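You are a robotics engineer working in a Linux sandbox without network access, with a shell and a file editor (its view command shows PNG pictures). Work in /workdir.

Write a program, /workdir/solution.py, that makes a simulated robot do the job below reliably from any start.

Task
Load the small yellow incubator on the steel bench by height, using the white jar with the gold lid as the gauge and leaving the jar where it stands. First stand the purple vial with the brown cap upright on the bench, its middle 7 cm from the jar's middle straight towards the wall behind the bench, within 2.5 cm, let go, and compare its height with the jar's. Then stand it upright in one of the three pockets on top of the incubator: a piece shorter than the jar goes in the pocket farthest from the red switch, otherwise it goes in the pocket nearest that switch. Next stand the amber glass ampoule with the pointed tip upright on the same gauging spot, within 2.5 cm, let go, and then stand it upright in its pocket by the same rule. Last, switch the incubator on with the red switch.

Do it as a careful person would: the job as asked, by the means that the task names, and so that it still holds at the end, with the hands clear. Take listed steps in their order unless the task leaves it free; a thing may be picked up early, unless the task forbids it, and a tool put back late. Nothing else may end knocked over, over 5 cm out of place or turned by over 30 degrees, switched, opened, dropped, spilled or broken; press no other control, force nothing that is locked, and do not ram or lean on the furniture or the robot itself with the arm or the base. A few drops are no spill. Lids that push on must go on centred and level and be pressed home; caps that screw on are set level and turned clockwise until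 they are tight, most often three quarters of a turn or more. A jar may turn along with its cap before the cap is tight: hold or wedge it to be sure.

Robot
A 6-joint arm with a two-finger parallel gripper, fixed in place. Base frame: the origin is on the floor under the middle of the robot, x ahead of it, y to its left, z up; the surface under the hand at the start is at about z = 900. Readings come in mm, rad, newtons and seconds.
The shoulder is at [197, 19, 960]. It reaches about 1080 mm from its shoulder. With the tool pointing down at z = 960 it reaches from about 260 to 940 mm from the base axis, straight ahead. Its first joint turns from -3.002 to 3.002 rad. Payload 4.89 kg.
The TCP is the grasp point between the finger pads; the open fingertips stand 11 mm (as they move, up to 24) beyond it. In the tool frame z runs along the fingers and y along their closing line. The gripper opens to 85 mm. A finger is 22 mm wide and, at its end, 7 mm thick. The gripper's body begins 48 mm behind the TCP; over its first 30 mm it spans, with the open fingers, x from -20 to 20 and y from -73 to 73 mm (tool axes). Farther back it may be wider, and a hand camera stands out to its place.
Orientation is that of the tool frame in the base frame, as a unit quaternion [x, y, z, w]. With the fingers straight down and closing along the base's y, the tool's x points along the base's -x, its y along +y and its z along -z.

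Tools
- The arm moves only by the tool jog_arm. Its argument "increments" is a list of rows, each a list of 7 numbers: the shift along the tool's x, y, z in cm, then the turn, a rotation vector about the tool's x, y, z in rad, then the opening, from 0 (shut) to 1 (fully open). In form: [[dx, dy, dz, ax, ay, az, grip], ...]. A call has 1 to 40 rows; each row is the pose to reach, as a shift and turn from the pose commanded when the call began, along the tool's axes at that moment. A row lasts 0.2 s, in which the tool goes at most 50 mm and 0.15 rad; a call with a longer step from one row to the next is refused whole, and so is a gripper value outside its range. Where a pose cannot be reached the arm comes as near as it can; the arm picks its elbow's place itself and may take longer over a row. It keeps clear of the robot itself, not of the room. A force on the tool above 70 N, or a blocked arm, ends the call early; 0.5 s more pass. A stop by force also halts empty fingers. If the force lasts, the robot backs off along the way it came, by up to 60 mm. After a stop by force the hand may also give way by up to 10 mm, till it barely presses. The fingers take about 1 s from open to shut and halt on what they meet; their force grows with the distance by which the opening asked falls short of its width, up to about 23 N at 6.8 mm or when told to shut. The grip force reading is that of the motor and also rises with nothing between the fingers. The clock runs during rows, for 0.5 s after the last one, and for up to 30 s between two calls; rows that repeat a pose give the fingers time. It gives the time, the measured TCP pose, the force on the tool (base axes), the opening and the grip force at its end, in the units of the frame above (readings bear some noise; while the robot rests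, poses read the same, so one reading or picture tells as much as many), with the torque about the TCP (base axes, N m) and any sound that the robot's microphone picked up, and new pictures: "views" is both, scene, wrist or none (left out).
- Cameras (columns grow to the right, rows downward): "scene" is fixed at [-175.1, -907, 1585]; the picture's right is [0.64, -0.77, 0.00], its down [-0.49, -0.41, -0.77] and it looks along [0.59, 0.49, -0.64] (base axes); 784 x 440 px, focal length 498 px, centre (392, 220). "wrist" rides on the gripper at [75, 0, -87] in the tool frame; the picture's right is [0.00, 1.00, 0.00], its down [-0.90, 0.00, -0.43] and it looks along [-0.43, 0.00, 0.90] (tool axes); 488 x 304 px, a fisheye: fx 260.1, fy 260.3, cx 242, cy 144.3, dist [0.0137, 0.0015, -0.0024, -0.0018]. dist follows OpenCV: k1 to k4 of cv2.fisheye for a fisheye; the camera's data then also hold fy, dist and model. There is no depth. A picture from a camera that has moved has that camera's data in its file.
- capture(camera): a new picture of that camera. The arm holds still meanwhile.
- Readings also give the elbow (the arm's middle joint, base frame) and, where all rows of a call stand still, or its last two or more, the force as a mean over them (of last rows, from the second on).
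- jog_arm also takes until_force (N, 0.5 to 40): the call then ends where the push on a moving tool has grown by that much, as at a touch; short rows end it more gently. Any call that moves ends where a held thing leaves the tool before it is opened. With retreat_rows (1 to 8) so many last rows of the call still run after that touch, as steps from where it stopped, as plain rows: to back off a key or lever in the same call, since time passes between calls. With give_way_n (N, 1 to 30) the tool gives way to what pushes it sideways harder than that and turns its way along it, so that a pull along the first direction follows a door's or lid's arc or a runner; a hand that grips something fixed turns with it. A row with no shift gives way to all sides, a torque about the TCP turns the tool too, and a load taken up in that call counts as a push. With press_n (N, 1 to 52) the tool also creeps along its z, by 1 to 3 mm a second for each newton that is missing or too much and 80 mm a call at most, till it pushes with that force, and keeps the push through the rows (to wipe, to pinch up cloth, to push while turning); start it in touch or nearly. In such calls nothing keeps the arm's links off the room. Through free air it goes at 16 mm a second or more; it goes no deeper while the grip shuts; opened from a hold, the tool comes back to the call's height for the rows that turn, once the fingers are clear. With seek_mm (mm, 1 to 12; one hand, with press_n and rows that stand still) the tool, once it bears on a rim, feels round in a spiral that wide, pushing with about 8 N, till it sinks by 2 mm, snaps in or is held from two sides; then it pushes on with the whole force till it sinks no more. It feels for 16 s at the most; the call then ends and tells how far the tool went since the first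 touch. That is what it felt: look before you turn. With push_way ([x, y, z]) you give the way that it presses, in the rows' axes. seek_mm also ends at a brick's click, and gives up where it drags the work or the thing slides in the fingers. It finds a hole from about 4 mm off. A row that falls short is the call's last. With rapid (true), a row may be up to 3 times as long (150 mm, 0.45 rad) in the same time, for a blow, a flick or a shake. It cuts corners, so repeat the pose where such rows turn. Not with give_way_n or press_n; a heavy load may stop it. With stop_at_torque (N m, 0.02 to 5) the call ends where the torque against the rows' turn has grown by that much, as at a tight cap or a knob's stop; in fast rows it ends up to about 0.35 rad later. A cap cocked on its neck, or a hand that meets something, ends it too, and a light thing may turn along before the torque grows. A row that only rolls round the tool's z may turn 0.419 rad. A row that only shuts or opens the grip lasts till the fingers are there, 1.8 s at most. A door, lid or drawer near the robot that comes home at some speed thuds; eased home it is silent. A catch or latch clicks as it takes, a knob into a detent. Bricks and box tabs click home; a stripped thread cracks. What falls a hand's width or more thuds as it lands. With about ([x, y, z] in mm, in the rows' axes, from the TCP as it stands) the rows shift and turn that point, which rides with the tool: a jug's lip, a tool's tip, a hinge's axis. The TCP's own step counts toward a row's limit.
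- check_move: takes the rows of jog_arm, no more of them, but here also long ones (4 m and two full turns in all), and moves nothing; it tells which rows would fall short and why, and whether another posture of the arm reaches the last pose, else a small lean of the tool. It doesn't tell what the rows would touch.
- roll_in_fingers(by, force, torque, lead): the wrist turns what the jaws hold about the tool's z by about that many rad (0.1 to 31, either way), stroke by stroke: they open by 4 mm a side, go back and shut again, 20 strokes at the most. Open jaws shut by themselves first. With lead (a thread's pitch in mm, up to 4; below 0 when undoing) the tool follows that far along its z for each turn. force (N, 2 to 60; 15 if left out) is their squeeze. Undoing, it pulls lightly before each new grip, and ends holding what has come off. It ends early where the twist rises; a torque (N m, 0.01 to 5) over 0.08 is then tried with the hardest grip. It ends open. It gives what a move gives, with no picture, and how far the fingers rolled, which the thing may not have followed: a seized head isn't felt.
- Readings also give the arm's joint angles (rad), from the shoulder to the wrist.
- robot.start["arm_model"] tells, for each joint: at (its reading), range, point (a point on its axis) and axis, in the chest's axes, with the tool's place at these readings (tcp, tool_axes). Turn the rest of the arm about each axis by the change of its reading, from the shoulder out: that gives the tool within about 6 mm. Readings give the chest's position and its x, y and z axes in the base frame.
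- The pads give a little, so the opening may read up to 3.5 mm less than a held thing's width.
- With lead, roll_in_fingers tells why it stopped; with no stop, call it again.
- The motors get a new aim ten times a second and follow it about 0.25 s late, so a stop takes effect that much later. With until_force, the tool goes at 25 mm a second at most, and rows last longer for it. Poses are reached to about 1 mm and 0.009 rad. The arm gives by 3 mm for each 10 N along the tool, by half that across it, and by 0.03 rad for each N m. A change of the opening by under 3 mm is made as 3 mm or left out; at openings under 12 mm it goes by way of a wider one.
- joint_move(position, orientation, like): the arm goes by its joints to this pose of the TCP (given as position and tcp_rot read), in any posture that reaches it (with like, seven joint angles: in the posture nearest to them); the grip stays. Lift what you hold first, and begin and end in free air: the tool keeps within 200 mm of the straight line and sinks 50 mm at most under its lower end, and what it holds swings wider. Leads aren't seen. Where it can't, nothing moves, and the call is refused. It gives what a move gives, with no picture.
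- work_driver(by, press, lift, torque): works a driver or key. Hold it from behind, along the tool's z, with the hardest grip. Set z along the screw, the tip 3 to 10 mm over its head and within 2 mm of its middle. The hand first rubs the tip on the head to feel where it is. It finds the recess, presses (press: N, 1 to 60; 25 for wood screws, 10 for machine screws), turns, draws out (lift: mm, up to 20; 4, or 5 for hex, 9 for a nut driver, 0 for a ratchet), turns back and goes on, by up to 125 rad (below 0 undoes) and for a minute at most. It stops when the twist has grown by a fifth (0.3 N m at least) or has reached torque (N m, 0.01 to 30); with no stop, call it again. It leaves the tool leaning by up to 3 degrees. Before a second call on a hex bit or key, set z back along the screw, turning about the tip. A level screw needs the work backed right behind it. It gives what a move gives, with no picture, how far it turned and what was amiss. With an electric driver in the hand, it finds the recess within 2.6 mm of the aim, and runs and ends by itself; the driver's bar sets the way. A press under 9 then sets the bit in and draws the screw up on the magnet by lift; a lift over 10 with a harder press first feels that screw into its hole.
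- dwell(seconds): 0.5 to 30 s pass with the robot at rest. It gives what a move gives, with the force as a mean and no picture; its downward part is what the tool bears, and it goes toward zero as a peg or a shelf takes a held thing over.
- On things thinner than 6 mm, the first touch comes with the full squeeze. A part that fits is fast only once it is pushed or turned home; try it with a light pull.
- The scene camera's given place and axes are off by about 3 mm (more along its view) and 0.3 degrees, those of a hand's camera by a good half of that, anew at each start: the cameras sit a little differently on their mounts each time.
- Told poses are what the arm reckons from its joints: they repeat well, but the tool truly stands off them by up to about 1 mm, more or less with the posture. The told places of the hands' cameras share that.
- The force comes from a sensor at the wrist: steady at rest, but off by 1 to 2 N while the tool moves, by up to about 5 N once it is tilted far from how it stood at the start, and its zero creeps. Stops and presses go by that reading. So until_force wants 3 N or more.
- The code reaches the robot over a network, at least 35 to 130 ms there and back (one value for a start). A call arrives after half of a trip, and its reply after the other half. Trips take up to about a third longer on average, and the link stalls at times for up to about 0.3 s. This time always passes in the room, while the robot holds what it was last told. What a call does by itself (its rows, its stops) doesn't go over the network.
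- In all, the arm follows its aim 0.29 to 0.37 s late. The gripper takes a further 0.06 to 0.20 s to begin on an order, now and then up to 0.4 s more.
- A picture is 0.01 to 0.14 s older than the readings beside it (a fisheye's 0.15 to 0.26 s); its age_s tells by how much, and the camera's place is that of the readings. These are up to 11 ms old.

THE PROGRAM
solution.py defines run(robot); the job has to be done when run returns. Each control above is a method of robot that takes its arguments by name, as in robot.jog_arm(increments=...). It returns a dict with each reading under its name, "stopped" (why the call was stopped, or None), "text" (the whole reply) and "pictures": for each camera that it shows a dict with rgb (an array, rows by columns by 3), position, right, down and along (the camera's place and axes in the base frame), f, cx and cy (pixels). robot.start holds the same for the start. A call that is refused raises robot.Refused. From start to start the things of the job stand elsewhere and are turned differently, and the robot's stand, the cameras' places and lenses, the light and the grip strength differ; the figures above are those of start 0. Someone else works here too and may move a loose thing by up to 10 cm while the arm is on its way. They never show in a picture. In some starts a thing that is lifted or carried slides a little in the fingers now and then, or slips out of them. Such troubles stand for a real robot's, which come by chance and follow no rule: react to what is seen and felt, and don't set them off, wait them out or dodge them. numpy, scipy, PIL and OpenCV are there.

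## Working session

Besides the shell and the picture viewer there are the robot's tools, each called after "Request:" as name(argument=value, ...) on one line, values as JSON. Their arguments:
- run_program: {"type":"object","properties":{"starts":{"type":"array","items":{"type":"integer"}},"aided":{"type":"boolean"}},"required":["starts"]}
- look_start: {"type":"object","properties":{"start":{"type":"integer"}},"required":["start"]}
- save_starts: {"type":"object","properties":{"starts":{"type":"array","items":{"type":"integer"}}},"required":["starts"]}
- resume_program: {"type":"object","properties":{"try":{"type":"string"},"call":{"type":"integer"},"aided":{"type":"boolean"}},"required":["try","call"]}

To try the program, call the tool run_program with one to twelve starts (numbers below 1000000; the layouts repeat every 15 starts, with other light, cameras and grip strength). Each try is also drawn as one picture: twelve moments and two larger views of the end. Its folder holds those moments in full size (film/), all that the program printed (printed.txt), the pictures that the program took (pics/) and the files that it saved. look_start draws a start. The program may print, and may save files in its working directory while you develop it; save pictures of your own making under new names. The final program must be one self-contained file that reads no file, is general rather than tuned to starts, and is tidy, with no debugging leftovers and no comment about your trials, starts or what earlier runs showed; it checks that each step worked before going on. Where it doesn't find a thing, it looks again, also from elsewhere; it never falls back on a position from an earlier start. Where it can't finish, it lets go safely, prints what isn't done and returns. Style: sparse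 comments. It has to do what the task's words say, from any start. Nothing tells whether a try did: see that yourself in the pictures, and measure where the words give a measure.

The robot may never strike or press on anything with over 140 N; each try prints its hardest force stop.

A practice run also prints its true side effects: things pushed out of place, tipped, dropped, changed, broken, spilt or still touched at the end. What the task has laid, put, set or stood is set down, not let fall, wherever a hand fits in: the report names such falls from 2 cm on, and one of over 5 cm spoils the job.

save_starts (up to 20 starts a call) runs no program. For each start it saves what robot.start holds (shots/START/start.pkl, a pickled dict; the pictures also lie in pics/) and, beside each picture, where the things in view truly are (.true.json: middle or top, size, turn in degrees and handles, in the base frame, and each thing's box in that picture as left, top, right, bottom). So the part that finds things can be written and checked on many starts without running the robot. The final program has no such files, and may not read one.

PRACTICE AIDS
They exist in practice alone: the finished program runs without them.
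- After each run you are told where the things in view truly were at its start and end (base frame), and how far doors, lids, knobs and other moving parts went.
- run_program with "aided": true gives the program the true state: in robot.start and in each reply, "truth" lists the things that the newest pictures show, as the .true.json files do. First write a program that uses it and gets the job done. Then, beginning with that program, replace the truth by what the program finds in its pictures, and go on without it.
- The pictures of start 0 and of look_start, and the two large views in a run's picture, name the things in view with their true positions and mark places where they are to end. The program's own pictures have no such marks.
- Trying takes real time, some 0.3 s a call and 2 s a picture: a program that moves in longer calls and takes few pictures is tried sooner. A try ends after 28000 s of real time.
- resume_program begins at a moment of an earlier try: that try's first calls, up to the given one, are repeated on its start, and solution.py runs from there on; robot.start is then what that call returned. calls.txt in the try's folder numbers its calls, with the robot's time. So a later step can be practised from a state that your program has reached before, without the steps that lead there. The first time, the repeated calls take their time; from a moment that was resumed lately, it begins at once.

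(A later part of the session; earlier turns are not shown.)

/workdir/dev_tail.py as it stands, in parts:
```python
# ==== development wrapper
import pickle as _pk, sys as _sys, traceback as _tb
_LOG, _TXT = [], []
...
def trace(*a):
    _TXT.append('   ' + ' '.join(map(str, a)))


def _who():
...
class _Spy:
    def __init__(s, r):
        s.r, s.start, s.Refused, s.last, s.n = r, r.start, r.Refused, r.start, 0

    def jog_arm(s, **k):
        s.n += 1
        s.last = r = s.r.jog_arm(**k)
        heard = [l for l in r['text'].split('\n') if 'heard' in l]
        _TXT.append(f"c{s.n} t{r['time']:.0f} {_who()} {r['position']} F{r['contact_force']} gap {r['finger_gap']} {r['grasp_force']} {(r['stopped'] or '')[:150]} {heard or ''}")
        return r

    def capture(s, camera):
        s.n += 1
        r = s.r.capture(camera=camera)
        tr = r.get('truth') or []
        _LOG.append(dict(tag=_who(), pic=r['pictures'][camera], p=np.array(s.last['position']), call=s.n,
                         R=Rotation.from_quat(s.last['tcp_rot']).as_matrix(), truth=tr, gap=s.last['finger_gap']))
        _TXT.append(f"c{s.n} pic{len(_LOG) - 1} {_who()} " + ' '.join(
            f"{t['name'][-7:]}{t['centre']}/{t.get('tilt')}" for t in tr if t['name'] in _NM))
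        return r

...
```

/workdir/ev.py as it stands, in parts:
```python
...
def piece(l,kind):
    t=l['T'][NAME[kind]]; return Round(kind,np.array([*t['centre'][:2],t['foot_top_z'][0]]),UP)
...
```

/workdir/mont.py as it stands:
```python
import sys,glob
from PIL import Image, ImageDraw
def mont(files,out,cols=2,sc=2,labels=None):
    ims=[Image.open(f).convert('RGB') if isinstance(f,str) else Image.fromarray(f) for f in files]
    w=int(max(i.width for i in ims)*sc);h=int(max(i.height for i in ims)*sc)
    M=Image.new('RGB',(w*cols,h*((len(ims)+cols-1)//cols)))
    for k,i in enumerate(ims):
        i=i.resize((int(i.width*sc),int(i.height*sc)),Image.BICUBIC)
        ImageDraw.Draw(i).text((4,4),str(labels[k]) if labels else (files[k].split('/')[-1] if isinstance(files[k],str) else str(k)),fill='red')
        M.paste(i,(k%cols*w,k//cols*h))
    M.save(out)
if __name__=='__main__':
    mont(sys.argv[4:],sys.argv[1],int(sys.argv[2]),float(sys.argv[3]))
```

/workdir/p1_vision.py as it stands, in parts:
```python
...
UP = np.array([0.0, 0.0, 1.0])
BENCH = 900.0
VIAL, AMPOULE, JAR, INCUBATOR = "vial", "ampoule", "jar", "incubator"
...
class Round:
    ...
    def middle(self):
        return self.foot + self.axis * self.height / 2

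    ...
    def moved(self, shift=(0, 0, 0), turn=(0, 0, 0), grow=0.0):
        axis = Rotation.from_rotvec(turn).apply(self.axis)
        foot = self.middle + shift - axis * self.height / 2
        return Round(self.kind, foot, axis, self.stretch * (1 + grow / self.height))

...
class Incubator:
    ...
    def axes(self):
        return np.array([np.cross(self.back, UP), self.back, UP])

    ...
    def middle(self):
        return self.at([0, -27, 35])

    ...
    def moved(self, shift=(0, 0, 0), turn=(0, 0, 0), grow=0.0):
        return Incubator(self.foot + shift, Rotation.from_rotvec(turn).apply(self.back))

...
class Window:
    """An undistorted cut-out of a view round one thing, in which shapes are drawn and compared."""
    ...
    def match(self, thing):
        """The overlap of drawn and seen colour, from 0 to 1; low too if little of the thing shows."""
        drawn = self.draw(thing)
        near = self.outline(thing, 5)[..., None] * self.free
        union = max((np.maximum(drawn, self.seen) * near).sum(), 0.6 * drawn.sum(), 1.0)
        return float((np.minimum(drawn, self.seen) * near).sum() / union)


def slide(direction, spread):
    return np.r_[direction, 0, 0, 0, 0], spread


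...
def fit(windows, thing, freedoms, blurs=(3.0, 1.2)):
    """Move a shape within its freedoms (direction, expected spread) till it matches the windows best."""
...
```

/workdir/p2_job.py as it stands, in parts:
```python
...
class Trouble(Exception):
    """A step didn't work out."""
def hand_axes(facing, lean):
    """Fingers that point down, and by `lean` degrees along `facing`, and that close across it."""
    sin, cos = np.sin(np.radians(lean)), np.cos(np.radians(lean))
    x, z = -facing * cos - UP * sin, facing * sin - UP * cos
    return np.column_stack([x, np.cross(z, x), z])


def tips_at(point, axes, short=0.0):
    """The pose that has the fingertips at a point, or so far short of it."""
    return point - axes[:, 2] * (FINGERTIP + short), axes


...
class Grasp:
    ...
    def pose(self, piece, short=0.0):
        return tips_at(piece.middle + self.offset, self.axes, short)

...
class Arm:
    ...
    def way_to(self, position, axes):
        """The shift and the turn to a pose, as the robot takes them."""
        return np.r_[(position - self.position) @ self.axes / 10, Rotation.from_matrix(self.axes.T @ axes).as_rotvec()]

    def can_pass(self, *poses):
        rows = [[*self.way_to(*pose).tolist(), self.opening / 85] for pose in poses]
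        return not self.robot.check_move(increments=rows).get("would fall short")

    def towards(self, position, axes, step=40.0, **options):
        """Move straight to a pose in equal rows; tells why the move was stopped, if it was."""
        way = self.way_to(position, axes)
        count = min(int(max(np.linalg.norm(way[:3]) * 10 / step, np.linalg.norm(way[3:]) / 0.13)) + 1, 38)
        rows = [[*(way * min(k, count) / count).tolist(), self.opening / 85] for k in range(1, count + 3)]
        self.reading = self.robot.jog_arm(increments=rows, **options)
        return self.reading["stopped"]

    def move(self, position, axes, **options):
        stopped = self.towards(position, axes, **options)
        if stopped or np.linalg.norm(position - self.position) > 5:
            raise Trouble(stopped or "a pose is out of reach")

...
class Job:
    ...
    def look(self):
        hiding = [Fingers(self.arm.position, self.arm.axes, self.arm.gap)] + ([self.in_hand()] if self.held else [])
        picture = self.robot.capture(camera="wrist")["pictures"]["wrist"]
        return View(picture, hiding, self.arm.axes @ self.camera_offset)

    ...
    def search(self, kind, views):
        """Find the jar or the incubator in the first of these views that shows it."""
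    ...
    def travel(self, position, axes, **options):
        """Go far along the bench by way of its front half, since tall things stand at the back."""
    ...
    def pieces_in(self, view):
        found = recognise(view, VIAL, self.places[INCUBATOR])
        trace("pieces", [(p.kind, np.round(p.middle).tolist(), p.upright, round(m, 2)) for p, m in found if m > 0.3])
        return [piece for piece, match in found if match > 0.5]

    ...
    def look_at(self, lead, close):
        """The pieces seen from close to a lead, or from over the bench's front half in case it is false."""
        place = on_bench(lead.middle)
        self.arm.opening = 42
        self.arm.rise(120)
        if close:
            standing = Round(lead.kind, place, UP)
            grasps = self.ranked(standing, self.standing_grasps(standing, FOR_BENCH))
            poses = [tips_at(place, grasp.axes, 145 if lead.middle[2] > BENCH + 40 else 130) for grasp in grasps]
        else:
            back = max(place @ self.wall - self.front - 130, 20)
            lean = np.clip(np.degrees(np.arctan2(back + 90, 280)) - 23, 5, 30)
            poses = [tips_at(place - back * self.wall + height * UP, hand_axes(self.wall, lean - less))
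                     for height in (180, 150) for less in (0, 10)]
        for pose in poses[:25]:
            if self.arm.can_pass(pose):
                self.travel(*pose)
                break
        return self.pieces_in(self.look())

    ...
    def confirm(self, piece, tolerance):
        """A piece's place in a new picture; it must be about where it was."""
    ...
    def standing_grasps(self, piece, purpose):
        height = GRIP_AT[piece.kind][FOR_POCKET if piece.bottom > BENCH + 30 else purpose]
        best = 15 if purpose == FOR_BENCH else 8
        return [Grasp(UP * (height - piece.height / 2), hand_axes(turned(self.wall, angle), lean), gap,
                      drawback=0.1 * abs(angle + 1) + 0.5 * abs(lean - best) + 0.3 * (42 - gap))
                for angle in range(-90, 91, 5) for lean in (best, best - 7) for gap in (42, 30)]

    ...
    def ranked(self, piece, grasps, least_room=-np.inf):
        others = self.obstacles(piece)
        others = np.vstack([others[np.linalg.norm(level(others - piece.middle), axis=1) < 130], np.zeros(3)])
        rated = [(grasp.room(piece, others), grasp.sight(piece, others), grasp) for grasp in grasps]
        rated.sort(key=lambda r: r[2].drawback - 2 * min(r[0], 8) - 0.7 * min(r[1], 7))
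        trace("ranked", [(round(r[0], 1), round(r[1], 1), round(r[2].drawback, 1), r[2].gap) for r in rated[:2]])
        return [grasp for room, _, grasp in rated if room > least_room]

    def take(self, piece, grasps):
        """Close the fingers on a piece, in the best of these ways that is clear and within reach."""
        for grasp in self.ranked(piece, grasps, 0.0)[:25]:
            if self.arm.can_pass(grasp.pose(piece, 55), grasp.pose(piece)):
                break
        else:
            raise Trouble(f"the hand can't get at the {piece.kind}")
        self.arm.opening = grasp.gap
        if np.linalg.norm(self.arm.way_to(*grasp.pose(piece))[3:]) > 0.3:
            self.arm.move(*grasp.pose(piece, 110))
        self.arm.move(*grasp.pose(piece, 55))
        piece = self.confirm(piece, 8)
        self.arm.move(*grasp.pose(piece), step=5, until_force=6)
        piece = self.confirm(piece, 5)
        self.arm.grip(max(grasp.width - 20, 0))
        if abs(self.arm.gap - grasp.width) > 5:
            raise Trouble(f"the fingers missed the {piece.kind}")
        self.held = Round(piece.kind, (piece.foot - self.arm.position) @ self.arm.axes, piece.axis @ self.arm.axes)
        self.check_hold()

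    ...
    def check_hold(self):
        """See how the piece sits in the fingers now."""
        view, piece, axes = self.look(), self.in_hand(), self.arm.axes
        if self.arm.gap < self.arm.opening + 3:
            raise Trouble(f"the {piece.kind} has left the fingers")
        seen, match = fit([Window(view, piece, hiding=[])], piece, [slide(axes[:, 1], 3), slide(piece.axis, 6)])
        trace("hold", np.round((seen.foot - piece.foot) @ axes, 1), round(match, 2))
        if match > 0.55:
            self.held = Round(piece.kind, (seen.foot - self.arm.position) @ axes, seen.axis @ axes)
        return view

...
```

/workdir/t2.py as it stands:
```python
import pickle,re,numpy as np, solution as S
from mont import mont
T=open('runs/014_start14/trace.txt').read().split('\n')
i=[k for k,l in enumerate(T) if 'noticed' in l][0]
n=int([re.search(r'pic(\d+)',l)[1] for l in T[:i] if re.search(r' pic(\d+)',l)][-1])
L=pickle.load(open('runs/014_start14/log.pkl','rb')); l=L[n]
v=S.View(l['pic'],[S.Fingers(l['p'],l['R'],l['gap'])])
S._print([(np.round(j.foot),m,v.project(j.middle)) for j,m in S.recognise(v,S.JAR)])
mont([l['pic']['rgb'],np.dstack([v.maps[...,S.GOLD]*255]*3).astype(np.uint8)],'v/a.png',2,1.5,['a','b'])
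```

View /workdir/v/a.png

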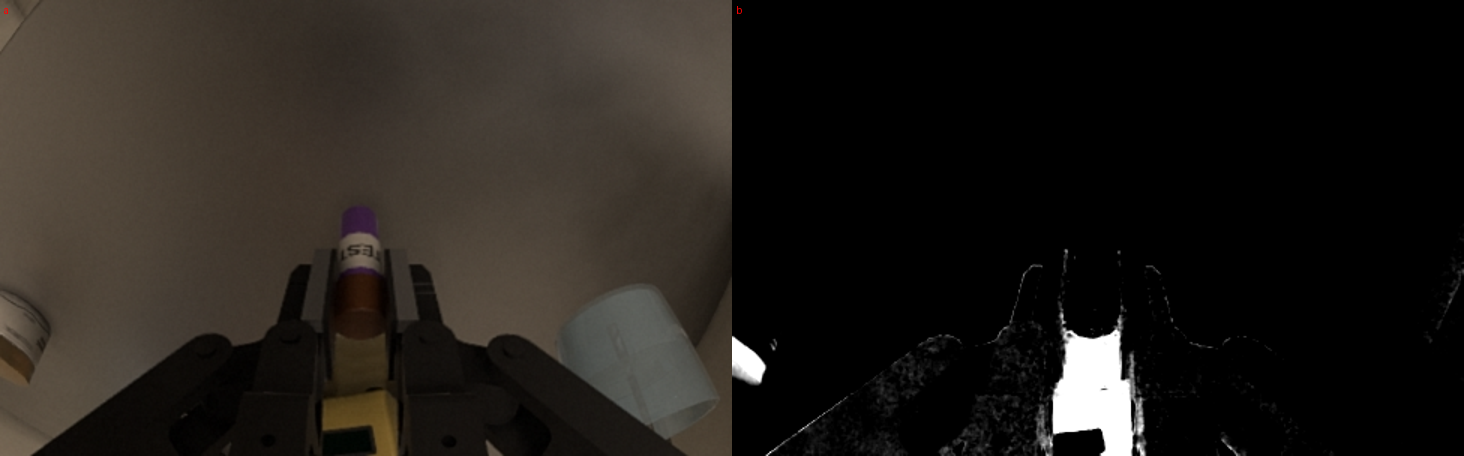

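```bash
cd /workdir && cat > ed.py <<'E'
class F:
    def __init__(s,p): s.p=p; s.s=open(p).read()
    def rep(s,a,b):
        assert s.s.count(a)==1,(s.s.count(a),a)
        s.s=s.s.replace(a,b); open(s.p,'w').write(s.s)
    def between(s,a,b,new):
        assert s.s.count(a)==1,(s.s.count(a),a)
        i=s.s.index(a); j=s.s.index(b,i)
        s.s=s.s[:i]+new+s.s[j:]; open(s.p,'w').write(s.s)
E
python - <<'E'
from ed import F
f=F('p1_vision.py')
f.rep("""        union = max((np.maximum(drawn, self.seen) * near).sum(), 0.6 * drawn.sum(), 1.0)
""","""        least = (0.9 if thing.kind == JAR else 0.6) * drawn.sum()
        union = max((np.maximum(drawn, self.seen) * near).sum(), least, 1.0)
""")
f=F('p2_job.py')
f.rep("""    def towards(self, position, axes, step""",'''    def first_passable(self, ways):
        """The index of the first list of poses that the arm can pass; a finger direction is tried only once."""
        failed = []
        for index, poses in enumerate(ways):
            pointing = poses[-1][1][:, 2]
            if all(pointing @ other < 0.997 for other in failed):
                if self.can_pass(*poses):
                    return index
                failed.append(pointing)
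        return None

    def towards(self, position, axes, step''')
f.between("""            poses = [tips_at(place, grasp.axes, 145""","        return self.pieces_in(self.look())","""            poses = [tips_at(place, grasp.axes, 145 if lead.middle[2] > BENCH + 40 else 125) for grasp in grasps]
        else:
            back = max(place @ self.wall - self.front - 130, 20)
            lean = np.clip(np.degrees(np.arctan2(back + 90, 280)) - 23, 5, 30)
            poses = [tips_at(place - back * self.wall + height * UP, hand_axes(self.wall, lean - less))
                     for height, less in ((180, 0), (160, 6), (140, 12))]
        index = self.arm.first_passable([pose] for pose in poses)
        if index is not None:
            self.travel(*poses[index])
""")
f.rep("for lean in (best, best - 7) for gap","for lean in (best, best - 7, -8) for gap")
f.between("""        for grasp in self.ranked(piece, grasps, 0.0)[:25]:""","        piece = self.confirm(piece, 8)","""        grasps = self.ranked(piece, grasps, 0.0)
        index = self.arm.first_passable([grasp.pose(piece, short) for short in (100, 55, 0)] for grasp in grasps)
        if index is None:
            raise Trouble(f"the hand can't get at the {piece.kind}")
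        grasp = grasps[index]
        self.arm.opening = grasp.gap
        if np.linalg.norm(self.arm.way_to(*grasp.pose(piece))[3:]) > 0.3:
            self.arm.move(*grasp.pose(piece, 100))
        self.arm.move(*grasp.pose(piece, 55))
""")
f.rep("""        seen, match = fit([Window(view, piece, hiding=[])], piece, [slide(axes[:, 1], 3), slide(piece.axis, 6)])
""","""        window, freedoms = Window(view, piece, 25, hiding=[]), [slide(axes[:, 1], 3), slide(piece.axis, 6)]
        seen, match = max((fit([window], piece.moved(-slid * piece.axis), freedoms) for slid in (0, 12)),
                          key=lambda f: f[1])
""")
f=F('dev_tail.py')
f.rep("""        s.n += 1
        s.last = r = s.r.jog_arm(**k)
""","""        s.n += 1
        who, rows = _who(), k['increments']
        if _DROP and s.plan and rows[-1][6] == 0 and s.last['finger_gap'] > 8 and len(rows) > 3 and 'until_force' not in k \\
                and _re.search(s.plan[0][0], who):
            s.plan[0][1] -= 1
            if s.plan[0][1] < 0:
                n = max(int(s.plan.pop(0)[2] * (len(rows) - 2)), 1)
                s.r.jog_arm(increments=rows[:n - 1] + [row[:6] + [0.45] for row in rows[n - 1:n + 2]])
                s.r.jog_arm(increments=[[0] * 6 + [0]] * 2) if 0 else None
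                s.last = r = s.r.jog_arm(increments=[[0, 0, 0, 0, 0, 0, 0.45]] * 2)
                r = dict(r, finger_gap=0.0, stopped='injected drop in ' + who)
                _TXT.append(f"c{s.n} t{r['time']:.0f} {who} {r['position']} INJECTED")
                return r
        s.last = r = s.r.jog_arm(**k)
""")
f.rep("""        s.r, s.start, s.Refused, s.last, s.n = r, r.start, r.Refused, r.start, 0
""","""        s.r, s.start, s.Refused, s.last, s.n = r, r.start, r.Refused, r.start, 0
        g = np.random.default_rng(int(r.start['pictures']['scene']['rgb'].sum()))
        kinds = [['^gauge/carry', 5], ['^load/insert/carry', 3], ['^load/insert$', 3], ['^load/insert$', 3], ['^gauge/set_down', 1]]
        s.plan = []
        for _ in range(_DROP):
            tag, n = kinds[g.integers(len(kinds))]
            s.plan.append([tag, int(g.integers(n * (1 + (g.random() < 0.4)))), g.uniform(0.3, 1)])
""")
f.rep("import pickle as _pk,","_DROP = 0\nimport re as _re, pickle as _pk,")
E
cat > build.sh <<'E'
cd /workdir
if [ "$1" = final ]; then cat p1_vision.py p2_job.py | grep -v '^ *trace(' > solution.py; else cat p1_vision.py p2_job.py dev_tail.py | sed "s/^_DROP = 0/_DROP = ${1:-0}/" > solution.py; fi
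python -c "import solution" && wc -l p1_vision.py p2_job.py solution.py | tr '\n' ' '
E
sh build.sh 2; python t2.py
```

```text
   438 p1_vision.py    695 p2_job.py   1221 solution.py   2354 total [(array([ 406., -495.,  900.]), 0.47757163643836975, array([241.6679113 , 234.36568216]))]
```

Request:
run_program(starts=[25,26,27,28,29,30,31,32], aided=true)

```text
start 25: the program ran to its end; ended at 260 s after 194 calls; force stops 0; side effects: ampoule tipped; ampoule was dropped, not set down; picture: runs/015_start25/film.png
truly, at the start (base frame, mm): spore test vial middle [267.0, -369.0, 924.0], turned 164.0 degrees; sterilizing bench top top [488.0, -191.0, 900.0], turned -135.0 degrees; test incubator left pocket top [406.0, -655.0, 945.0], turned -135.0 degrees; lifting ampoule middle [317.0, -387.0, 928.0], turned -52.0 degrees; test incubator right pocket top [358.0, -703.0, 945.0], turned -135.0 degrees; test incubator power switch middle [300.0, -668.0, 942.0], turned to -7.0 degrees (shut -7.0, open 7.0); steam sterilizer door bolt middle [617.0, -199.0, 1135.0], slid to 0.0 (shut 0.0, open 30.0); steam sterilizer program dial middle [548.0, -265.0, 1050.0], turned to 0.0 degrees (shut 0.0, open 60.0); steam sterilizer start button middle [556.0, -273.0, 960.0], slid to -0.0 (shut 0.0, open 3.0); steam sterilizer dip tube middle [516.0, -460.0, 1034.0], slid to -0.0 (shut 0.0, open 110.0); steam sterilizer door middle [715.0, -132.0, 1051.0], turned to 0.0 degrees (shut 0.0, open 105.0); steam sterilizer middle [754.0, -335.0, 1045.0], turned -135.0 degrees; sterilizer feed cup middle [516.0, -460.0, 945.0], turned 135.0 degrees
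truly, at the end (base frame, mm): spore test vial middle [406.0, -654.0, 969.0], turned 153.0 degrees; sterilizing bench top top [488.0, -191.0, 900.0], turned -135.0 degrees; test incubator left pocket top [406.0, -655.0, 945.0], turned -135.0 degrees; lifting ampoule middle [335.0, -607.0, 908.0], turned -75.0 degrees; test incubator right pocket top [358.0, -703.0, 945.0], turned -135.0 degrees; test incubator power switch middle [300.0, -668.0, 942.0], turned to -7.0 degrees (shut -7.0, open 7.0); lid of the jar of firming cream middle [71.0, -636.0, 948.0], turned 135.0 degrees; jar of firming cream middle [71.0, -636.0, 925.0], turned 135.0 degrees; test incubator middle [366.0, -663.0, 933.0], turned -135.0 degrees; steam sterilizer dip tube middle [516.0, -460.0, 1034.0], slid to -0.0 (shut 0.0, open 110.0); sterilizer feed cup middle [516.0, -460.0, 945.0], turned 135.0 degrees; steam sterilizer program dial middle [548.0, -265.0, 1050.0], turned to 0.0 degrees (shut 0.0, open 60.0); steam sterilizer start button middle [556.0, -273.0, 960.0], slid to -0.0 (shut 0.0, open 3.0); water still start button middle [98.0, -873.0, 935.0], slid to -0.0 (shut 0.0, open 3.0); water still lid middle [196.0, -920.0, 1140.0], turned to -0.0 degrees (shut 0.0, open 100.0); water still middle [194.0, -916.0, 1005.0], turned -135.0 degrees
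truly, parts that move: test incubator power switch turns from -7 (shut) to 7 (open) degrees: -7 at the start, -7 to -7 on the way, -7 at the end; steam sterilizer door bolt slides from 0 (shut) to 30 (open) mm: 0 at the start, 0 to 0 on the way, 0 at the end; steam sterilizer program dial turns from 0 (shut) to 60 (open) degrees: 0 at the start, 0 to 0 on the way, 0 at the end; steam sterilizer start button slides from 0 (shut) to 3 (open) mm: -0 at the start, -0 to -0 on the way, -0 at the end; steam sterilizer dip tube slides from 0 (shut) to 110 (open) mm: -0 at the start, -0 to -0 on the way, -0 at the end; steam sterilizer door turns from 0 (shut) to 105 (open) degrees: 0 at the start, 0 to 0 on the way, 0 at the end; sterilizing bench fourth stack top drawer slides from 0 (shut) to 359 (open) mm: 0 at the start, 0 to 0 on the way, 0 at the end; water still lid turns from 0 (shut) to 100 (open) degrees: -0 at the start, -0 to -0 on the way, -0 at the end
>>> The vial measures 47.9 mm, the jar 55.9 mm.
>>> Setback: injected drop in load/insert/carry
>>> The ampoule measures 55.6 mm, the jar 55.6 mm.
>>> Setback: injected drop in load/insert
>>> Setback: the fingers missed the ampoule
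>>> Setback: the hand can't get at the ampoule
>>> Setback: the hand can't get at the ampoule
>>> Setback: the hand can't get at the ampoule
>>> Setback: the hand can't get at the ampoule
>>> Not done: loading the ampoule; checking the pockets; switching on; checking the pockets again

start 26: the program ran to its end; ended at 347 s after 233 calls; force stops 0; side effects: spore vial tipped; picture: runs/015_start26/film.png
truly, at the start (base frame, mm): spore test vial middle [362.0, -286.0, 924.0], turned -144.0 degrees; sterilizing bench top top [488.0, -191.0, 900.0], turned -135.0 degrees; test incubator left pocket top [406.0, -655.0, 945.0], turned -135.0 degrees; lifting ampoule middle [270.0, -266.0, 928.0], turned -95.0 degrees; test incubator right pocket top [358.0, -703.0, 945.0], turned -135.0 degrees; test incubator power switch middle [300.0, -668.0, 942.0], turned to -7.0 degrees (shut -7.0, open 7.0); steam sterilizer door bolt middle [617.0, -199.0, 1135.0], slid to 0.0 (shut 0.0, open 30.0); steam sterilizer program dial middle [548.0, -265.0, 1050.0], turned to 0.0 degrees (shut 0.0, open 60.0); steam sterilizer start button middle [556.0, -273.0, 960.0], slid to -0.0 (shut 0.0, open 3.0); steam sterilizer door middle [715.0, -132.0, 1051.0], turned to 0.0 degrees (shut 0.0, open 105.0); steam sterilizer dip tube middle [516.0, -460.0, 1034.0], slid to -0.0 (shut 0.0, open 110.0); steam sterilizer middle [754.0, -335.0, 1045.0], turned -135.0 degrees; sterilizer feed cup middle [516.0, -460.0, 945.0], turned 135.0 degrees; sterilizing bench third stack top drawer middle [547.0, -250.0, 744.0], slid to 0.0 (shut 0.0, open 359.0)
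truly, at the end (base frame, mm): spore test vial middle [328.0, -452.0, 908.0], turned -48.0 degrees; sterilizing bench top top [488.0, -191.0, 900.0], turned -135.0 degrees; test incubator left pocket top [406.0, -655.0, 945.0], turned -135.0 degrees; lifting ampoule middle [270.0, -266.0, 928.0], turned -95.0 degrees; test incubator right pocket top [358.0, -703.0, 945.0], turned -135.0 degrees; test incubator power switch middle [300.0, -668.0, 942.0], turned to -7.0 degrees (shut -7.0, open 7.0); steam sterilizer dip tube middle [516.0, -460.0, 1034.0], slid to -0.0 (shut 0.0, open 110.0); sterilizer feed cup middle [516.0, -460.0, 945.0], turned 135.0 degrees; test incubator middle [366.0, -663.0, 933.0], turned -135.0 degrees; lid of the jar of firming cream middle [72.0, -635.0, 948.0], turned 135.0 degrees; steam sterilizer start button middle [556.0, -273.0, 960.0], slid to -0.0 (shut 0.0, open 3.0); jar of firming cream middle [72.0, -635.0, 925.0], turned 135.0 degrees; sterilizing bench fourth stack top drawer middle [196.0, -601.0, 744.0], slid to 0.0 (shut 0.0, open 359.0); steam sterilizer door bolt middle [617.0, -199.0, 1135.0], slid to 0.0 (shut 0.0, open 30.0)
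truly, parts that move: test incubator power switch turns from -7 (shut) to 7 (open) degrees: -7 at the start, -7 to -7 on the way, -7 at the end; steam sterilizer door bolt slides from 0 (shut) to 30 (open) mm: 0 at the start, 0 to 0 on the way, 0 at the end; steam sterilizer program dial turns from 0 (shut) to 60 (open) degrees: 0 at the start, 0 to 0 on the way, 0 at the end; steam sterilizer start button slides from 0 (shut) to 3 (open) mm: -0 at the start, -0 to -0 on the way, -0 at the end; steam sterilizer door turns from 0 (shut) to 105 (open) degrees: 0 at the start, 0 to 0 on the way, 0 at the end; steam sterilizer dip tube slides from 0 (shut) to 110 (open) mm: -0 at the start, -0 to -0 on the way, -0 at the end; sterilizing bench third stack top drawer slides from 0 (shut) to 359 (open) mm: 0 at the start, 0 to 0 on the way, 0 at the end; sterilizing bench fourth stack top drawer slides from 0 (shut) to 359 (open) mm: 0 at the start, 0 to 0 on the way, 0 at the end
>>> The vial measures 48.1 mm, the jar 55.3 mm.
>>> Setback: injected drop in load/insert/carry
>>> Setback: stopped in row 4: the force on the tool changed by as much as was asked
>>> Setback: injected drop in load/insert/carry
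>>> Setback: the hand can't get at the vial
>>> Setback: the hand can't get at the vial
>>> Setback: the hand can't get at the vial
>>> Not done: loading the vial; gauging the ampoule; loading the ampoule; checking the pockets; switching on; checking the pockets again

start 27: the program ran to its end; ended at 373 s after 277 calls; force stops 0; side effects: none; picture: runs/015_start27/film.png
truly, at the start (base frame, mm): spore test vial middle [273.0, -407.0, 924.0], turned 172.0 degrees; sterilizing bench top top [453.0, -226.0, 900.0], turned -135.0 degrees; test incubator left pocket top [371.0, -690.0, 945.0], turned -135.0 degrees; lifting ampoule middle [98.0, -504.0, 928.0], turned -145.0 degrees; test incubator right pocket top [322.0, -738.0, 945.0], turned -135.0 degrees; test incubator power switch middle [265.0, -703.0, 942.0], turned to -7.0 degrees (shut -7.0, open 7.0); lid of the jar of firming cream middle [35.0, -672.0, 948.0], turned 135.0 degrees; jar of firming cream middle [35.0, -672.0, 925.0], turned 135.0 degrees; test incubator middle [331.0, -698.0, 933.0], turned -135.0 degrees; steam sterilizer dip tube middle [481.0, -495.0, 1034.0], slid to -0.0 (shut 0.0, open 110.0); water still lid middle [160.0, -956.0, 1140.0], turned to -0.0 degrees (shut 0.0, open 100.0)
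truly, at the end (base frame, mm): spore test vial middle [370.0, -691.0, 969.0], turned -52.0 degrees; sterilizing bench top top [453.0, -226.0, 900.0], turned -135.0 degrees; test incubator left pocket top [371.0, -690.0, 945.0], turned -135.0 degrees; lifting ampoule middle [322.0, -739.0, 973.0], turned 162.0 degrees; test incubator right pocket top [323.0, -738.0, 945.0], turned -135.0 degrees; test incubator power switch middle [265.0, -703.0, 942.0], turned to 7.0 degrees (shut -7.0, open 7.0); lid of the jar of firming cream middle [35.0, -672.0, 948.0], turned 135.0 degrees; jar of firming cream middle [35.0, -672.0, 925.0], turned 135.0 degrees; test incubator middle [331.0, -698.0, 933.0], turned -135.0 degrees; steam sterilizer dip tube middle [481.0, -495.0, 1034.0], slid to -0.0 (shut 0.0, open 110.0); sterilizer feed cup middle [481.0, -495.0, 945.0], turned 135.0 degrees; water still start button middle [63.0, -908.0, 935.0], slid to -0.0 (shut 0.0, open 3.0); water still lid middle [160.0, -956.0, 1140.0], turned to -0.0 degrees (shut 0.0, open 100.0); steam sterilizer program dial middle [513.0, -301.0, 1050.0], turned to 0.0 degrees (shut 0.0, open 60.0); water still middle [159.0, -951.0, 1005.0], turned -135.0 degrees; steam sterilizer start button middle [521.0, -309.0, 960.0], slid to -0.0 (shut 0.0, open 3.0)
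truly, parts that move: test incubator power switch turns from -7 (shut) to 7 (open) degrees: -7 at the start, -7 to 7 on the way, 7 at the end; steam sterilizer dip tube slides from 0 (shut) to 110 (open) mm: -0 at the start, -0 to -0 on the way, -0 at the end; water still lid turns from 0 (shut) to 100 (open) degrees: -0 at the start, -0 to -0 on the way, -0 at the end; steam sterilizer program dial turns from 0 (shut) to 60 (open) degrees: 0 at the start, 0 to 0 on the way, 0 at the end; sterilizing bench fourth stack top drawer slides from 0 (shut) to 359 (open) mm: 0 at the start, 0 to 0 on the way, 0 at the end; water still start button slides from 0 (shut) to 3 (open) mm: -0 at the start, -0 to -0 on the way, -0 at the end; steam sterilizer door bolt slides from 0 (shut) to 30 (open) mm: 0 at the start, 0 to 0 on the way, 0 at the end; steam sterilizer start button slides from 0 (shut) to 3 (open) mm: -0 at the start, -0 to -0 on the way, -0 at the end
>>> The vial measures 47.9 mm, the jar 55.6 mm.
>>> Setback: injected drop in load/insert
>>> Setback: injected drop in load/insert
>>> The ampoule measures 55.9 mm, the jar 55.7 mm.
>>> Both pieces are loaded and it is on.

start 28: the program ran to its end; ended at 273 s after 221 calls; force stops 0; side effects: none; picture: runs/015_start28/film.png
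truly, at the start (base frame, mm): spore test vial middle [347.0, -384.0, 924.0], turned -34.0 degrees; sterilizing bench top top [523.0, -226.0, 900.0], turned -135.0 degrees; test incubator left pocket top [441.0, -690.0, 945.0], turned -135.0 degrees; lifting ampoule middle [294.0, -591.0, 928.0], turned -151.0 degrees; test incubator right pocket top [393.0, -738.0, 945.0], turned -135.0 degrees; test incubator power switch middle [335.0, -703.0, 942.0], turned to -7.0 degrees (shut -7.0, open 7.0); steam sterilizer door bolt middle [652.0, -235.0, 1135.0], slid to 0.0 (shut 0.0, open 30.0); steam sterilizer program dial middle [584.0, -301.0, 1050.0], turned to 0.0 degrees (shut 0.0, open 60.0); steam sterilizer start button middle [592.0, -309.0, 960.0], slid to -0.0 (shut 0.0, open 3.0); steam sterilizer door middle [750.0, -167.0, 1051.0], turned to 0.0 degrees (shut 0.0, open 105.0); steam sterilizer dip tube middle [552.0, -495.0, 1034.0], slid to -0.0 (shut 0.0, open 110.0); steam sterilizer middle [789.0, -371.0, 1045.0], turned -135.0 degrees; sterilizer feed cup middle [552.0, -495.0, 945.0], turned 135.0 degrees
truly, at the end (base frame, mm): spore test vial middle [442.0, -690.0, 969.0], turned -53.0 degrees; test incubator left pocket top [441.0, -690.0, 945.0], turned -135.0 degrees; lifting ampoule middle [294.0, -591.0, 928.0], turned -151.0 degrees; test incubator right pocket top [393.0, -738.0, 945.0], turned -135.0 degrees; test incubator power switch middle [335.0, -703.0, 942.0], turned to -7.0 degrees (shut -7.0, open 7.0); lid of the jar of firming cream middle [106.0, -672.0, 948.0], turned 135.0 degrees; jar of firming cream middle [106.0, -672.0, 925.0], turned 135.0 degrees; glass beaker middle [-127.0, -919.0, 965.0], turned 135.0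 degrees; water still start button middle [133.0, -908.0, 935.0], slid to -0.0 (shut 0.0, open 3.0); water still lid middle [231.0, -956.0, 1140.0], turned to -0.0 degrees (shut 0.0, open 100.0); water still middle [230.0, -951.0, 1005.0], turned -135.0 degrees
truly, parts that move: test incubator power switch turns from -7 (shut) to 7 (open) degrees: -7 at the start, -7 to -7 on the way, -7 at the end; steam sterilizer door bolt slides from 0 (shut) to 30 (open) mm: 0 at the start, 0 to 0 on the way, 0 at the end; steam sterilizer program dial turns from 0 (shut) to 60 (open) degrees: 0 at the start, 0 to 0 on the way, 0 at the end; steam sterilizer start button slides from 0 (shut) to 3 (open) mm: -0 at the start, -0 to -0 on the way, -0 at the end; steam sterilizer door turns from 0 (shut) to 105 (open) degrees: 0 at the start, 0 to 0 on the way, 0 at the end; steam sterilizer dip tube slides from 0 (shut) to 110 (open) mm: -0 at the start, -0 to -0 on the way, -0 at the end; sterilizing bench fourth stack top drawer slides from 0 (shut) to 359 (open) mm: 0 at the start, 0 to 0 on the way, 0 at the end; water still lid turns from 0 (shut) to 100 (open) degrees: -0 at the start, -0 to -0 on the way, -0 at the end
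>>> The vial measures 47.4 mm, the jar 55.0 mm.
>>> Setback: injected drop in load/insert
>>> Setback: the vial isn't to be seen
>>> Setback: the vial isn't to be seen
>>> Setback: the vial isn't to be seen
>>> Setback: the vial isn't where it was
>>> Setback: the vial isn't to be seen
>>> Not done: loading the vial; gauging the ampoule; loading the ampoule; checking the pockets; switching on; checking the pockets again

start 29: the program ran to its end; ended at 226 s after 169 calls; force stops 0; side effects: none; picture: runs/015_start29/film.png
truly, at the start (base frame, mm): spore test vial middle [463.0, -279.0, 924.0], turned -136.0 degrees; sterilizing bench top top [559.0, -191.0, 900.0], turned -135.0 degrees; test incubator left pocket top [477.0, -655.0, 945.0], turned -135.0 degrees; lifting ampoule middle [552.0, -189.0, 928.0], turned 121.0 degrees; test incubator right pocket top [429.0, -703.0, 945.0], turned -135.0 degrees; test incubator power switch middle [371.0, -668.0, 942.0], turned to -7.0 degrees (shut -7.0, open 7.0); lid of the jar of firming cream middle [141.0, -636.0, 948.0], turned 135.0 degrees; jar of firming cream middle [141.0, -636.0, 925.0], turned 135.0 degrees; steam sterilizer dip tube middle [587.0, -460.0, 1034.0], slid to -0.0 (shut 0.0, open 110.0); steam sterilizer program dial middle [619.0, -265.0, 1050.0], turned to 0.0 degrees (shut 0.0, open 60.0); test incubator middle [437.0, -663.0, 933.0], turned -135.0 degrees; sterilizer feed cup middle [587.0, -460.0, 945.0], turned 135.0 degrees
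truly, at the end (base frame, mm): spore test vial middle [476.0, -655.0, 969.0], turned -161.0 degrees; sterilizing bench top top [559.0, -191.0, 900.0], turned -135.0 degrees; test incubator left pocket top [477.0, -655.0, 945.0], turned -135.0 degrees; lifting ampoule middle [428.0, -703.0, 973.0], turned 95.0 degrees; test incubator right pocket top [429.0, -703.0, 945.0], turned -135.0 degrees; test incubator power switch middle [371.0, -668.0, 942.0], turned to 7.0 degrees (shut -7.0, open 7.0); lid of the jar of firming cream middle [141.0, -636.0, 948.0], turned 135.0 degrees; jar of firming cream middle [141.0, -636.0, 925.0], turned 135.0 degrees; test incubator middle [437.0, -663.0, 933.0], turned -135.0 degrees; steam sterilizer dip tube middle [587.0, -460.0, 1034.0], slid to -0.0 (shut 0.0, open 110.0); sterilizer feed cup middle [587.0, -460.0, 945.0], turned 135.0 degrees; sterilizing bench fourth stack top drawer middle [267.0, -601.0, 744.0], slid to 0.0 (shut 0.0, open 359.0); water still start button middle [169.0, -873.0, 935.0], slid to -0.0 (shut 0.0, open 3.0); water still lid middle [266.0, -920.0, 1140.0], turned to -0.0 degrees (shut 0.0, open 100.0); water still middle [265.0, -916.0, 1005.0], turned -135.0 degrees; steam sterilizer start button middle [627.0, -273.0, 960.0], slid to -0.0 (shut 0.0, open 3.0)
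truly, parts that move: test incubator power switch turns from -7 (shut) to 7 (open) degrees: -7 at the start, -7 to 7 on the way, 7 at the end; steam sterilizer dip tube slides from 0 (shut) to 110 (open) mm: -0 at the start, -0 to -0 on the way, -0 at the end; steam sterilizer program dial turns from 0 (shut) to 60 (open) degrees: 0 at the start, 0 to 0 on the way, 0 at the end; sterilizing bench fourth stack top drawer slides from 0 (shut) to 359 (open) mm: 0 at the start, 0 to 0 on the way, 0 at the end; water still lid turns from 0 (shut) to 100 (open) degrees: -0 at the start, -0 to -0 on the way, -0 at the end; water still start button slides from 0 (shut) to 3 (open) mm: -0 at the start, -0 to -0 on the way, -0 at the end; steam sterilizer start button slides from 0 (shut) to 3 (open) mm: -0 at the start, -0 to -0 on the way, -0 at the end; steam sterilizer door bolt slides from 0 (shut) to 30 (open) mm: 0 at the start, 0 to 0 on the way, 0 at the end
>>> The vial measures 47.8 mm, the jar 55.2 mm.
>>> The ampoule measures 55.4 mm, the jar 55.1 mm.
>>> Both pieces are loaded and it is on.

start 30: the program ran to its end; ended at 580 s after 401 calls; force stops 0; side effects: none; picture: runs/015_start30/film.png
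truly, at the start (base frame, mm): spore test vial middle [333.0, -428.0, 924.0], turned -89.0 degrees; sterilizing bench top top [523.0, -226.0, 900.0], turned -135.0 degrees; test incubator left pocket top [441.0, -690.0, 945.0], turned -135.0 degrees; lifting ampoule middle [513.0, -322.0, 928.0], turned -132.0 degrees; test incubator right pocket top [393.0, -738.0, 945.0], turned -135.0 degrees; test incubator power switch middle [335.0, -703.0, 942.0], turned to -7.0 degrees (shut -7.0, open 7.0); steam sterilizer program dial middle [584.0, -301.0, 1050.0], turned to 0.0 degrees (shut 0.0, open 60.0); steam sterilizer dip tube middle [552.0, -495.0, 1034.0], slid to -0.0 (shut 0.0, open 110.0); steam sterilizer start button middle [592.0, -309.0, 960.0], slid to -0.0 (shut 0.0, open 3.0); sterilizer feed cup middle [552.0, -495.0, 945.0], turned 135.0 degrees; steam sterilizer door bolt middle [652.0, -235.0, 1135.0], slid to 0.0 (shut 0.0, open 30.0); lid of the jar of firming cream middle [106.0, -672.0, 948.0], turned 135.0 degrees; test incubator middle [401.0, -698.0, 933.0], turned -135.0 degrees; jar of firming cream middle [106.0, -672.0, 925.0], turned 135.0 degrees
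truly, at the end (base frame, mm): spore test vial middle [443.0, -692.0, 969.0], turned 162.0 degrees; sterilizing bench top top [523.0, -226.0, 900.0], turned -135.0 degrees; test incubator left pocket top [441.0, -690.0, 945.0], turned -135.0 degrees; lifting ampoule middle [393.0, -739.0, 973.0], turned -161.0 degrees; test incubator right pocket top [393.0, -738.0, 945.0], turned -135.0 degrees; test incubator power switch middle [335.0, -703.0, 942.0], turned to 7.0 degrees (shut -7.0, open 7.0); lid of the jar of firming cream middle [106.0, -672.0, 948.0], turned 135.0 degrees; jar of firming cream middle [106.0, -672.0, 925.0], turned 135.0 degrees; test incubator middle [401.0, -698.0, 933.0], turned -135.0 degrees; steam sterilizer dip tube middle [552.0, -495.0, 1034.0], slid to -0.0 (shut 0.0, open 110.0); sterilizer feed cup middle [552.0, -495.0, 945.0], turned 135.0 degrees; water still start button middle [133.0, -908.0, 935.0], slid to -0.0 (shut 0.0, open 3.0); water still lid middle [231.0, -956.0, 1140.0], turned to -0.0 degrees (shut 0.0, open 100.0); steam sterilizer program dial middle [584.0, -301.0, 1050.0], turned to 0.0 degrees (shut 0.0, open 60.0); water still middle [230.0, -951.0, 1005.0], turned -135.0 degrees; steam sterilizer start button middle [592.0, -309.0, 960.0], slid to -0.0 (shut 0.0, open 3.0)
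truly, parts that move: test incubator power switch turns from -7 (shut) to 7 (open) degrees: -7 at the start, -7 to 7 on the way, 7 at the end; steam sterilizer program dial turns from 0 (shut) to 60 (open) degrees: 0 at the start, 0 to 0 on the way, 0 at the end; steam sterilizer dip tube slides from 0 (shut) to 110 (open) mm: -0 at the start, -0 to -0 on the way, -0 at the end; steam sterilizer start button slides from 0 (shut) to 3 (open) mm: -0 at the start, -0 to -0 on the way, -0 at the end; steam sterilizer door bolt slides from 0 (shut) to 30 (open) mm: 0 at the start, 0 to 0 on the way, 0 at the end; sterilizing bench fourth stack top drawer slides from 0 (shut) to 359 (open) mm: 0 at the start, 0 to 0 on the way, 0 at the end; water still lid turns from 0 (shut) to 100 (open) degrees: -0 at the start, -0 to -0 on the way, -0 at the end; water still start button slides from 0 (shut) to 3 (open) mm: -0 at the start, -0 to -0 on the way, -0 at the end
>>> Setback: injected drop in gauge/carry
>>> Setback: stopped in row 8: the held thing left the tool
>>> Setback: stopped in row 6: the held thing left the tool
>>> Setback: stopped in row 4: the held thing left the tool
>>> The vial measures 48.6 mm, the jar 55.4 mm.
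>>> The ampoule measures 56.2 mm, the jar 55.4 mm.
>>> Setback: injected drop in load/insert/carry
>>> Both pieces are loaded and it is on.

start 31: the program ran to its end; ended at 417 s after 288 calls; force stops 0; side effects: none; picture: runs/015_start31/film.png
truly, at the start (base frame, mm): spore test vial middle [244.0, -442.0, 924.0], turned 74.0 degrees; sterilizing bench top top [488.0, -191.0, 900.0], turned -135.0 degrees; test incubator left pocket top [406.0, -655.0, 945.0], turned -135.0 degrees; lifting ampoule middle [177.0, -541.0, 928.0], turned 47.0 degrees; test incubator right pocket top [358.0, -703.0, 945.0], turned -135.0 degrees; test incubator power switch middle [300.0, -668.0, 942.0], turned to -7.0 degrees (shut -7.0, open 7.0); lid of the jar of firming cream middle [71.0, -636.0, 948.0], turned 135.0 degrees; test incubator middle [366.0, -663.0, 933.0], turned -135.0 degrees; steam sterilizer dip tube middle [516.0, -460.0, 1034.0], slid to -0.0 (shut 0.0, open 110.0); jar of firming cream middle [71.0, -636.0, 925.0], turned 135.0 degrees; sterilizer feed cup middle [516.0, -460.0, 945.0], turned 135.0 degrees; steam sterilizer program dial middle [548.0, -265.0, 1050.0], turned to 0.0 degrees (shut 0.0, open 60.0); water still lid middle [196.0, -920.0, 1140.0], turned to -0.0 degrees (shut 0.0, open 100.0); water still start button middle [98.0, -873.0, 935.0], slid to -0.0 (shut 0.0, open 3.0)
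truly, at the end (base frame, mm): spore test vial middle [406.0, -654.0, 969.0], turned 64.0 degrees; sterilizing bench top top [488.0, -191.0, 900.0], turned -135.0 degrees; test incubator left pocket top [406.0, -655.0, 945.0], turned -135.0 degrees; lifting ampoule middle [358.0, -703.0, 973.0], turned 47.0 degrees; test incubator right pocket top [358.0, -703.0, 945.0], turned -135.0 degrees; test incubator power switch middle [300.0, -668.0, 942.0], turned to 7.0 degrees (shut -7.0, open 7.0); lid of the jar of firming cream middle [71.0, -636.0, 948.0], turned 135.0 degrees; jar of firming cream middle [71.0, -636.0, 925.0], turned 135.0 degrees; test incubator middle [366.0, -663.0, 933.0], turned -135.0 degrees; steam sterilizer dip tube middle [516.0, -460.0, 1034.0], slid to -0.0 (shut 0.0, open 110.0); sterilizer feed cup middle [516.0, -460.0, 945.0], turned 135.0 degrees; water still start button middle [98.0, -873.0, 935.0], slid to -0.0 (shut 0.0, open 3.0); steam sterilizer program dial middle [548.0, -265.0, 1050.0], turned to 0.0 degrees (shut 0.0, open 60.0); water still lid middle [196.0, -920.0, 1140.0], turned to -0.0 degrees (shut 0.0, open 100.0); water still middle [194.0, -916.0, 1005.0], turned -135.0 degrees; steam sterilizer start button middle [556.0, -273.0, 960.0], slid to -0.0 (shut 0.0, open 3.0)
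truly, parts that move: test incubator power switch turns from -7 (shut) to 7 (open) degrees: -7 at the start, -7 to 7 on the way, 7 at the end; steam sterilizer dip tube slides from 0 (shut) to 110 (open) mm: -0 at the start, -0 to -0 on the way, -0 at the end; steam sterilizer program dial turns from 0 (shut) to 60 (open) degrees: 0 at the start, 0 to 0 on the way, 0 at the end; water still lid turns from 0 (shut) to 100 (open) degrees: -0 at the start, -0 to -0 on the way, -0 at the end; water still start button slides from 0 (shut) to 3 (open) mm: -0 at the start, -0 to -0 on the way, -0 at the end; sterilizing bench fourth stack top drawer slides from 0 (shut) to 359 (open) mm: 0 at the start, 0 to 0 on the way, 0 at the end; steam sterilizer start button slides from 0 (shut) to 3 (open) mm: -0 at the start, -0 to -0 on the way, -0 at the end; sterilizing bench third stack top drawer slides from 0 (shut) to 359 (open) mm: 0 at the start, 0 to 0 on the way, 0 at the end
>>> The vial measures 48.1 mm, the jar 55.1 mm.
>>> Setback: injected drop in gauge/carry
>>> Setback: injected drop in gauge/carry
>>> The ampoule measures 55.5 mm, the jar 55.4 mm.
>>> Both pieces are loaded and it is on.

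start 32: the program ran to its end; ended at 169 s after 126 calls; force stops 0; side effects: spore vial tipped; picture: runs/015_start32/film.png
truly, at the start (base frame, mm): spore test vial middle [387.0, -367.0, 924.0], turned 116.0 degrees; sterilizing bench top top [523.0, -226.0, 900.0], turned -135.0 degrees; test incubator left pocket top [441.0, -690.0, 945.0], turned -135.0 degrees; lifting ampoule middle [325.0, -501.0, 928.0], turned 108.0 degrees; test incubator right pocket top [393.0, -738.0, 945.0], turned -135.0 degrees; test incubator power switch middle [335.0, -703.0, 942.0], turned to -7.0 degrees (shut -7.0, open 7.0); steam sterilizer program dial middle [584.0, -301.0, 1050.0], turned to 0.0 degrees (shut 0.0, open 60.0); steam sterilizer start button middle [592.0, -309.0, 960.0], slid to -0.0 (shut 0.0, open 3.0); steam sterilizer dip tube middle [552.0, -495.0, 1034.0], slid to -0.0 (shut 0.0, open 110.0); sterilizer feed cup middle [552.0, -495.0, 945.0], turned 135.0 degrees; steam sterilizer door middle [750.0, -167.0, 1051.0], turned to 0.0 degrees (shut 0.0, open 105.0); steam sterilizer middle [789.0, -371.0, 1045.0], turned -135.0 degrees; sterilizing bench third stack top drawer middle [582.0, -285.0, 744.0], slid to 0.0 (shut 0.0, open 359.0)
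truly, at the end (base frame, mm): spore test vial middle [235.0, -616.0, 908.0], turned 114.0 degrees; sterilizing bench top top [523.0, -226.0, 900.0], turned -135.0 degrees; test incubator left pocket top [441.0, -690.0, 945.0], turned -135.0 degrees; lifting ampoule middle [325.0, -501.0, 928.0], turned 108.0 degrees; test incubator right pocket top [393.0, -738.0, 945.0], turned -135.0 degrees; test incubator power switch middle [335.0, -703.0, 942.0], turned to -7.0 degrees (shut -7.0, open 7.0); lid of the jar of firming cream middle [106.0, -672.0, 948.0], turned 135.0 degrees; jar of firming cream middle [106.0, -672.0, 925.0], turned 135.0 degrees; test incubator middle [401.0, -698.0, 933.0], turned -135.0 degrees; sterilizing bench fourth stack top drawer middle [232.0, -636.0, 744.0], slid to 0.0 (shut 0.0, open 359.0); water still start button middle [133.0, -908.0, 935.0], slid to -0.0 (shut 0.0, open 3.0); steam sterilizer dip tube middle [552.0, -495.0, 1034.0], slid to -0.0 (shut 0.0, open 110.0); water still lid middle [231.0, -956.0, 1140.0], turned to -0.0 degrees (shut 0.0, open 100.0); water still middle [230.0, -951.0, 1005.0], turned -135.0 degrees; sterilizer feed cup middle [552.0, -495.0, 945.0], turned 135.0 degrees; test incubator cord middle [529.0, -852.0, 920.0]
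truly, parts that move: test incubator power switch turns from -7 (shut) to 7 (open) degrees: -7 at the start, -7 to -7 on the way, -7 at the end; steam sterilizer program dial turns from 0 (shut) to 60 (open) degrees: 0 at the start, 0 to 0 on the way, 0 at the end; steam sterilizer start button slides from 0 (shut) to 3 (open) mm: -0 at the start, -0 to -0 on the way, -0 at the end; steam sterilizer dip tube slides from 0 (shut) to 110 (open) mm: -0 at the start, -0 to -0 on the way, -0 at the end; steam sterilizer door turns from 0 (shut) to 105 (open) degrees: 0 at the start, 0 to 0 on the way, 0 at the end; sterilizing bench third stack top drawer slides from 0 (shut) to 359 (open) mm: 0 at the start, 0 to 0 on the way, 0 at the end; sterilizing bench fourth stack top drawer slides from 0 (shut) to 359 (open) mm: 0 at the start, 0 to 0 on the way, 0 at the end; water still lid turns from 0 (shut) to 100 (open) degrees: -0 at the start, -0 to -0 on the way, -0 at the end
>>> The vial measures 48.0 mm, the jar 55.5 mm.
>>> Setback: injected drop in load/insert
>>> Setback: the hand can't get at the vial
>>> Setback: the hand can't get at the vial
>>> Setback: the hand can't get at the vial
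>>> Setback: the hand can't get at the vial
>>> Setback: the hand can't get at the vial
>>> Not done: loading the vial; gauging the ampoule; loading the ampoule; checking the pockets; switching on; checking the pockets again
```

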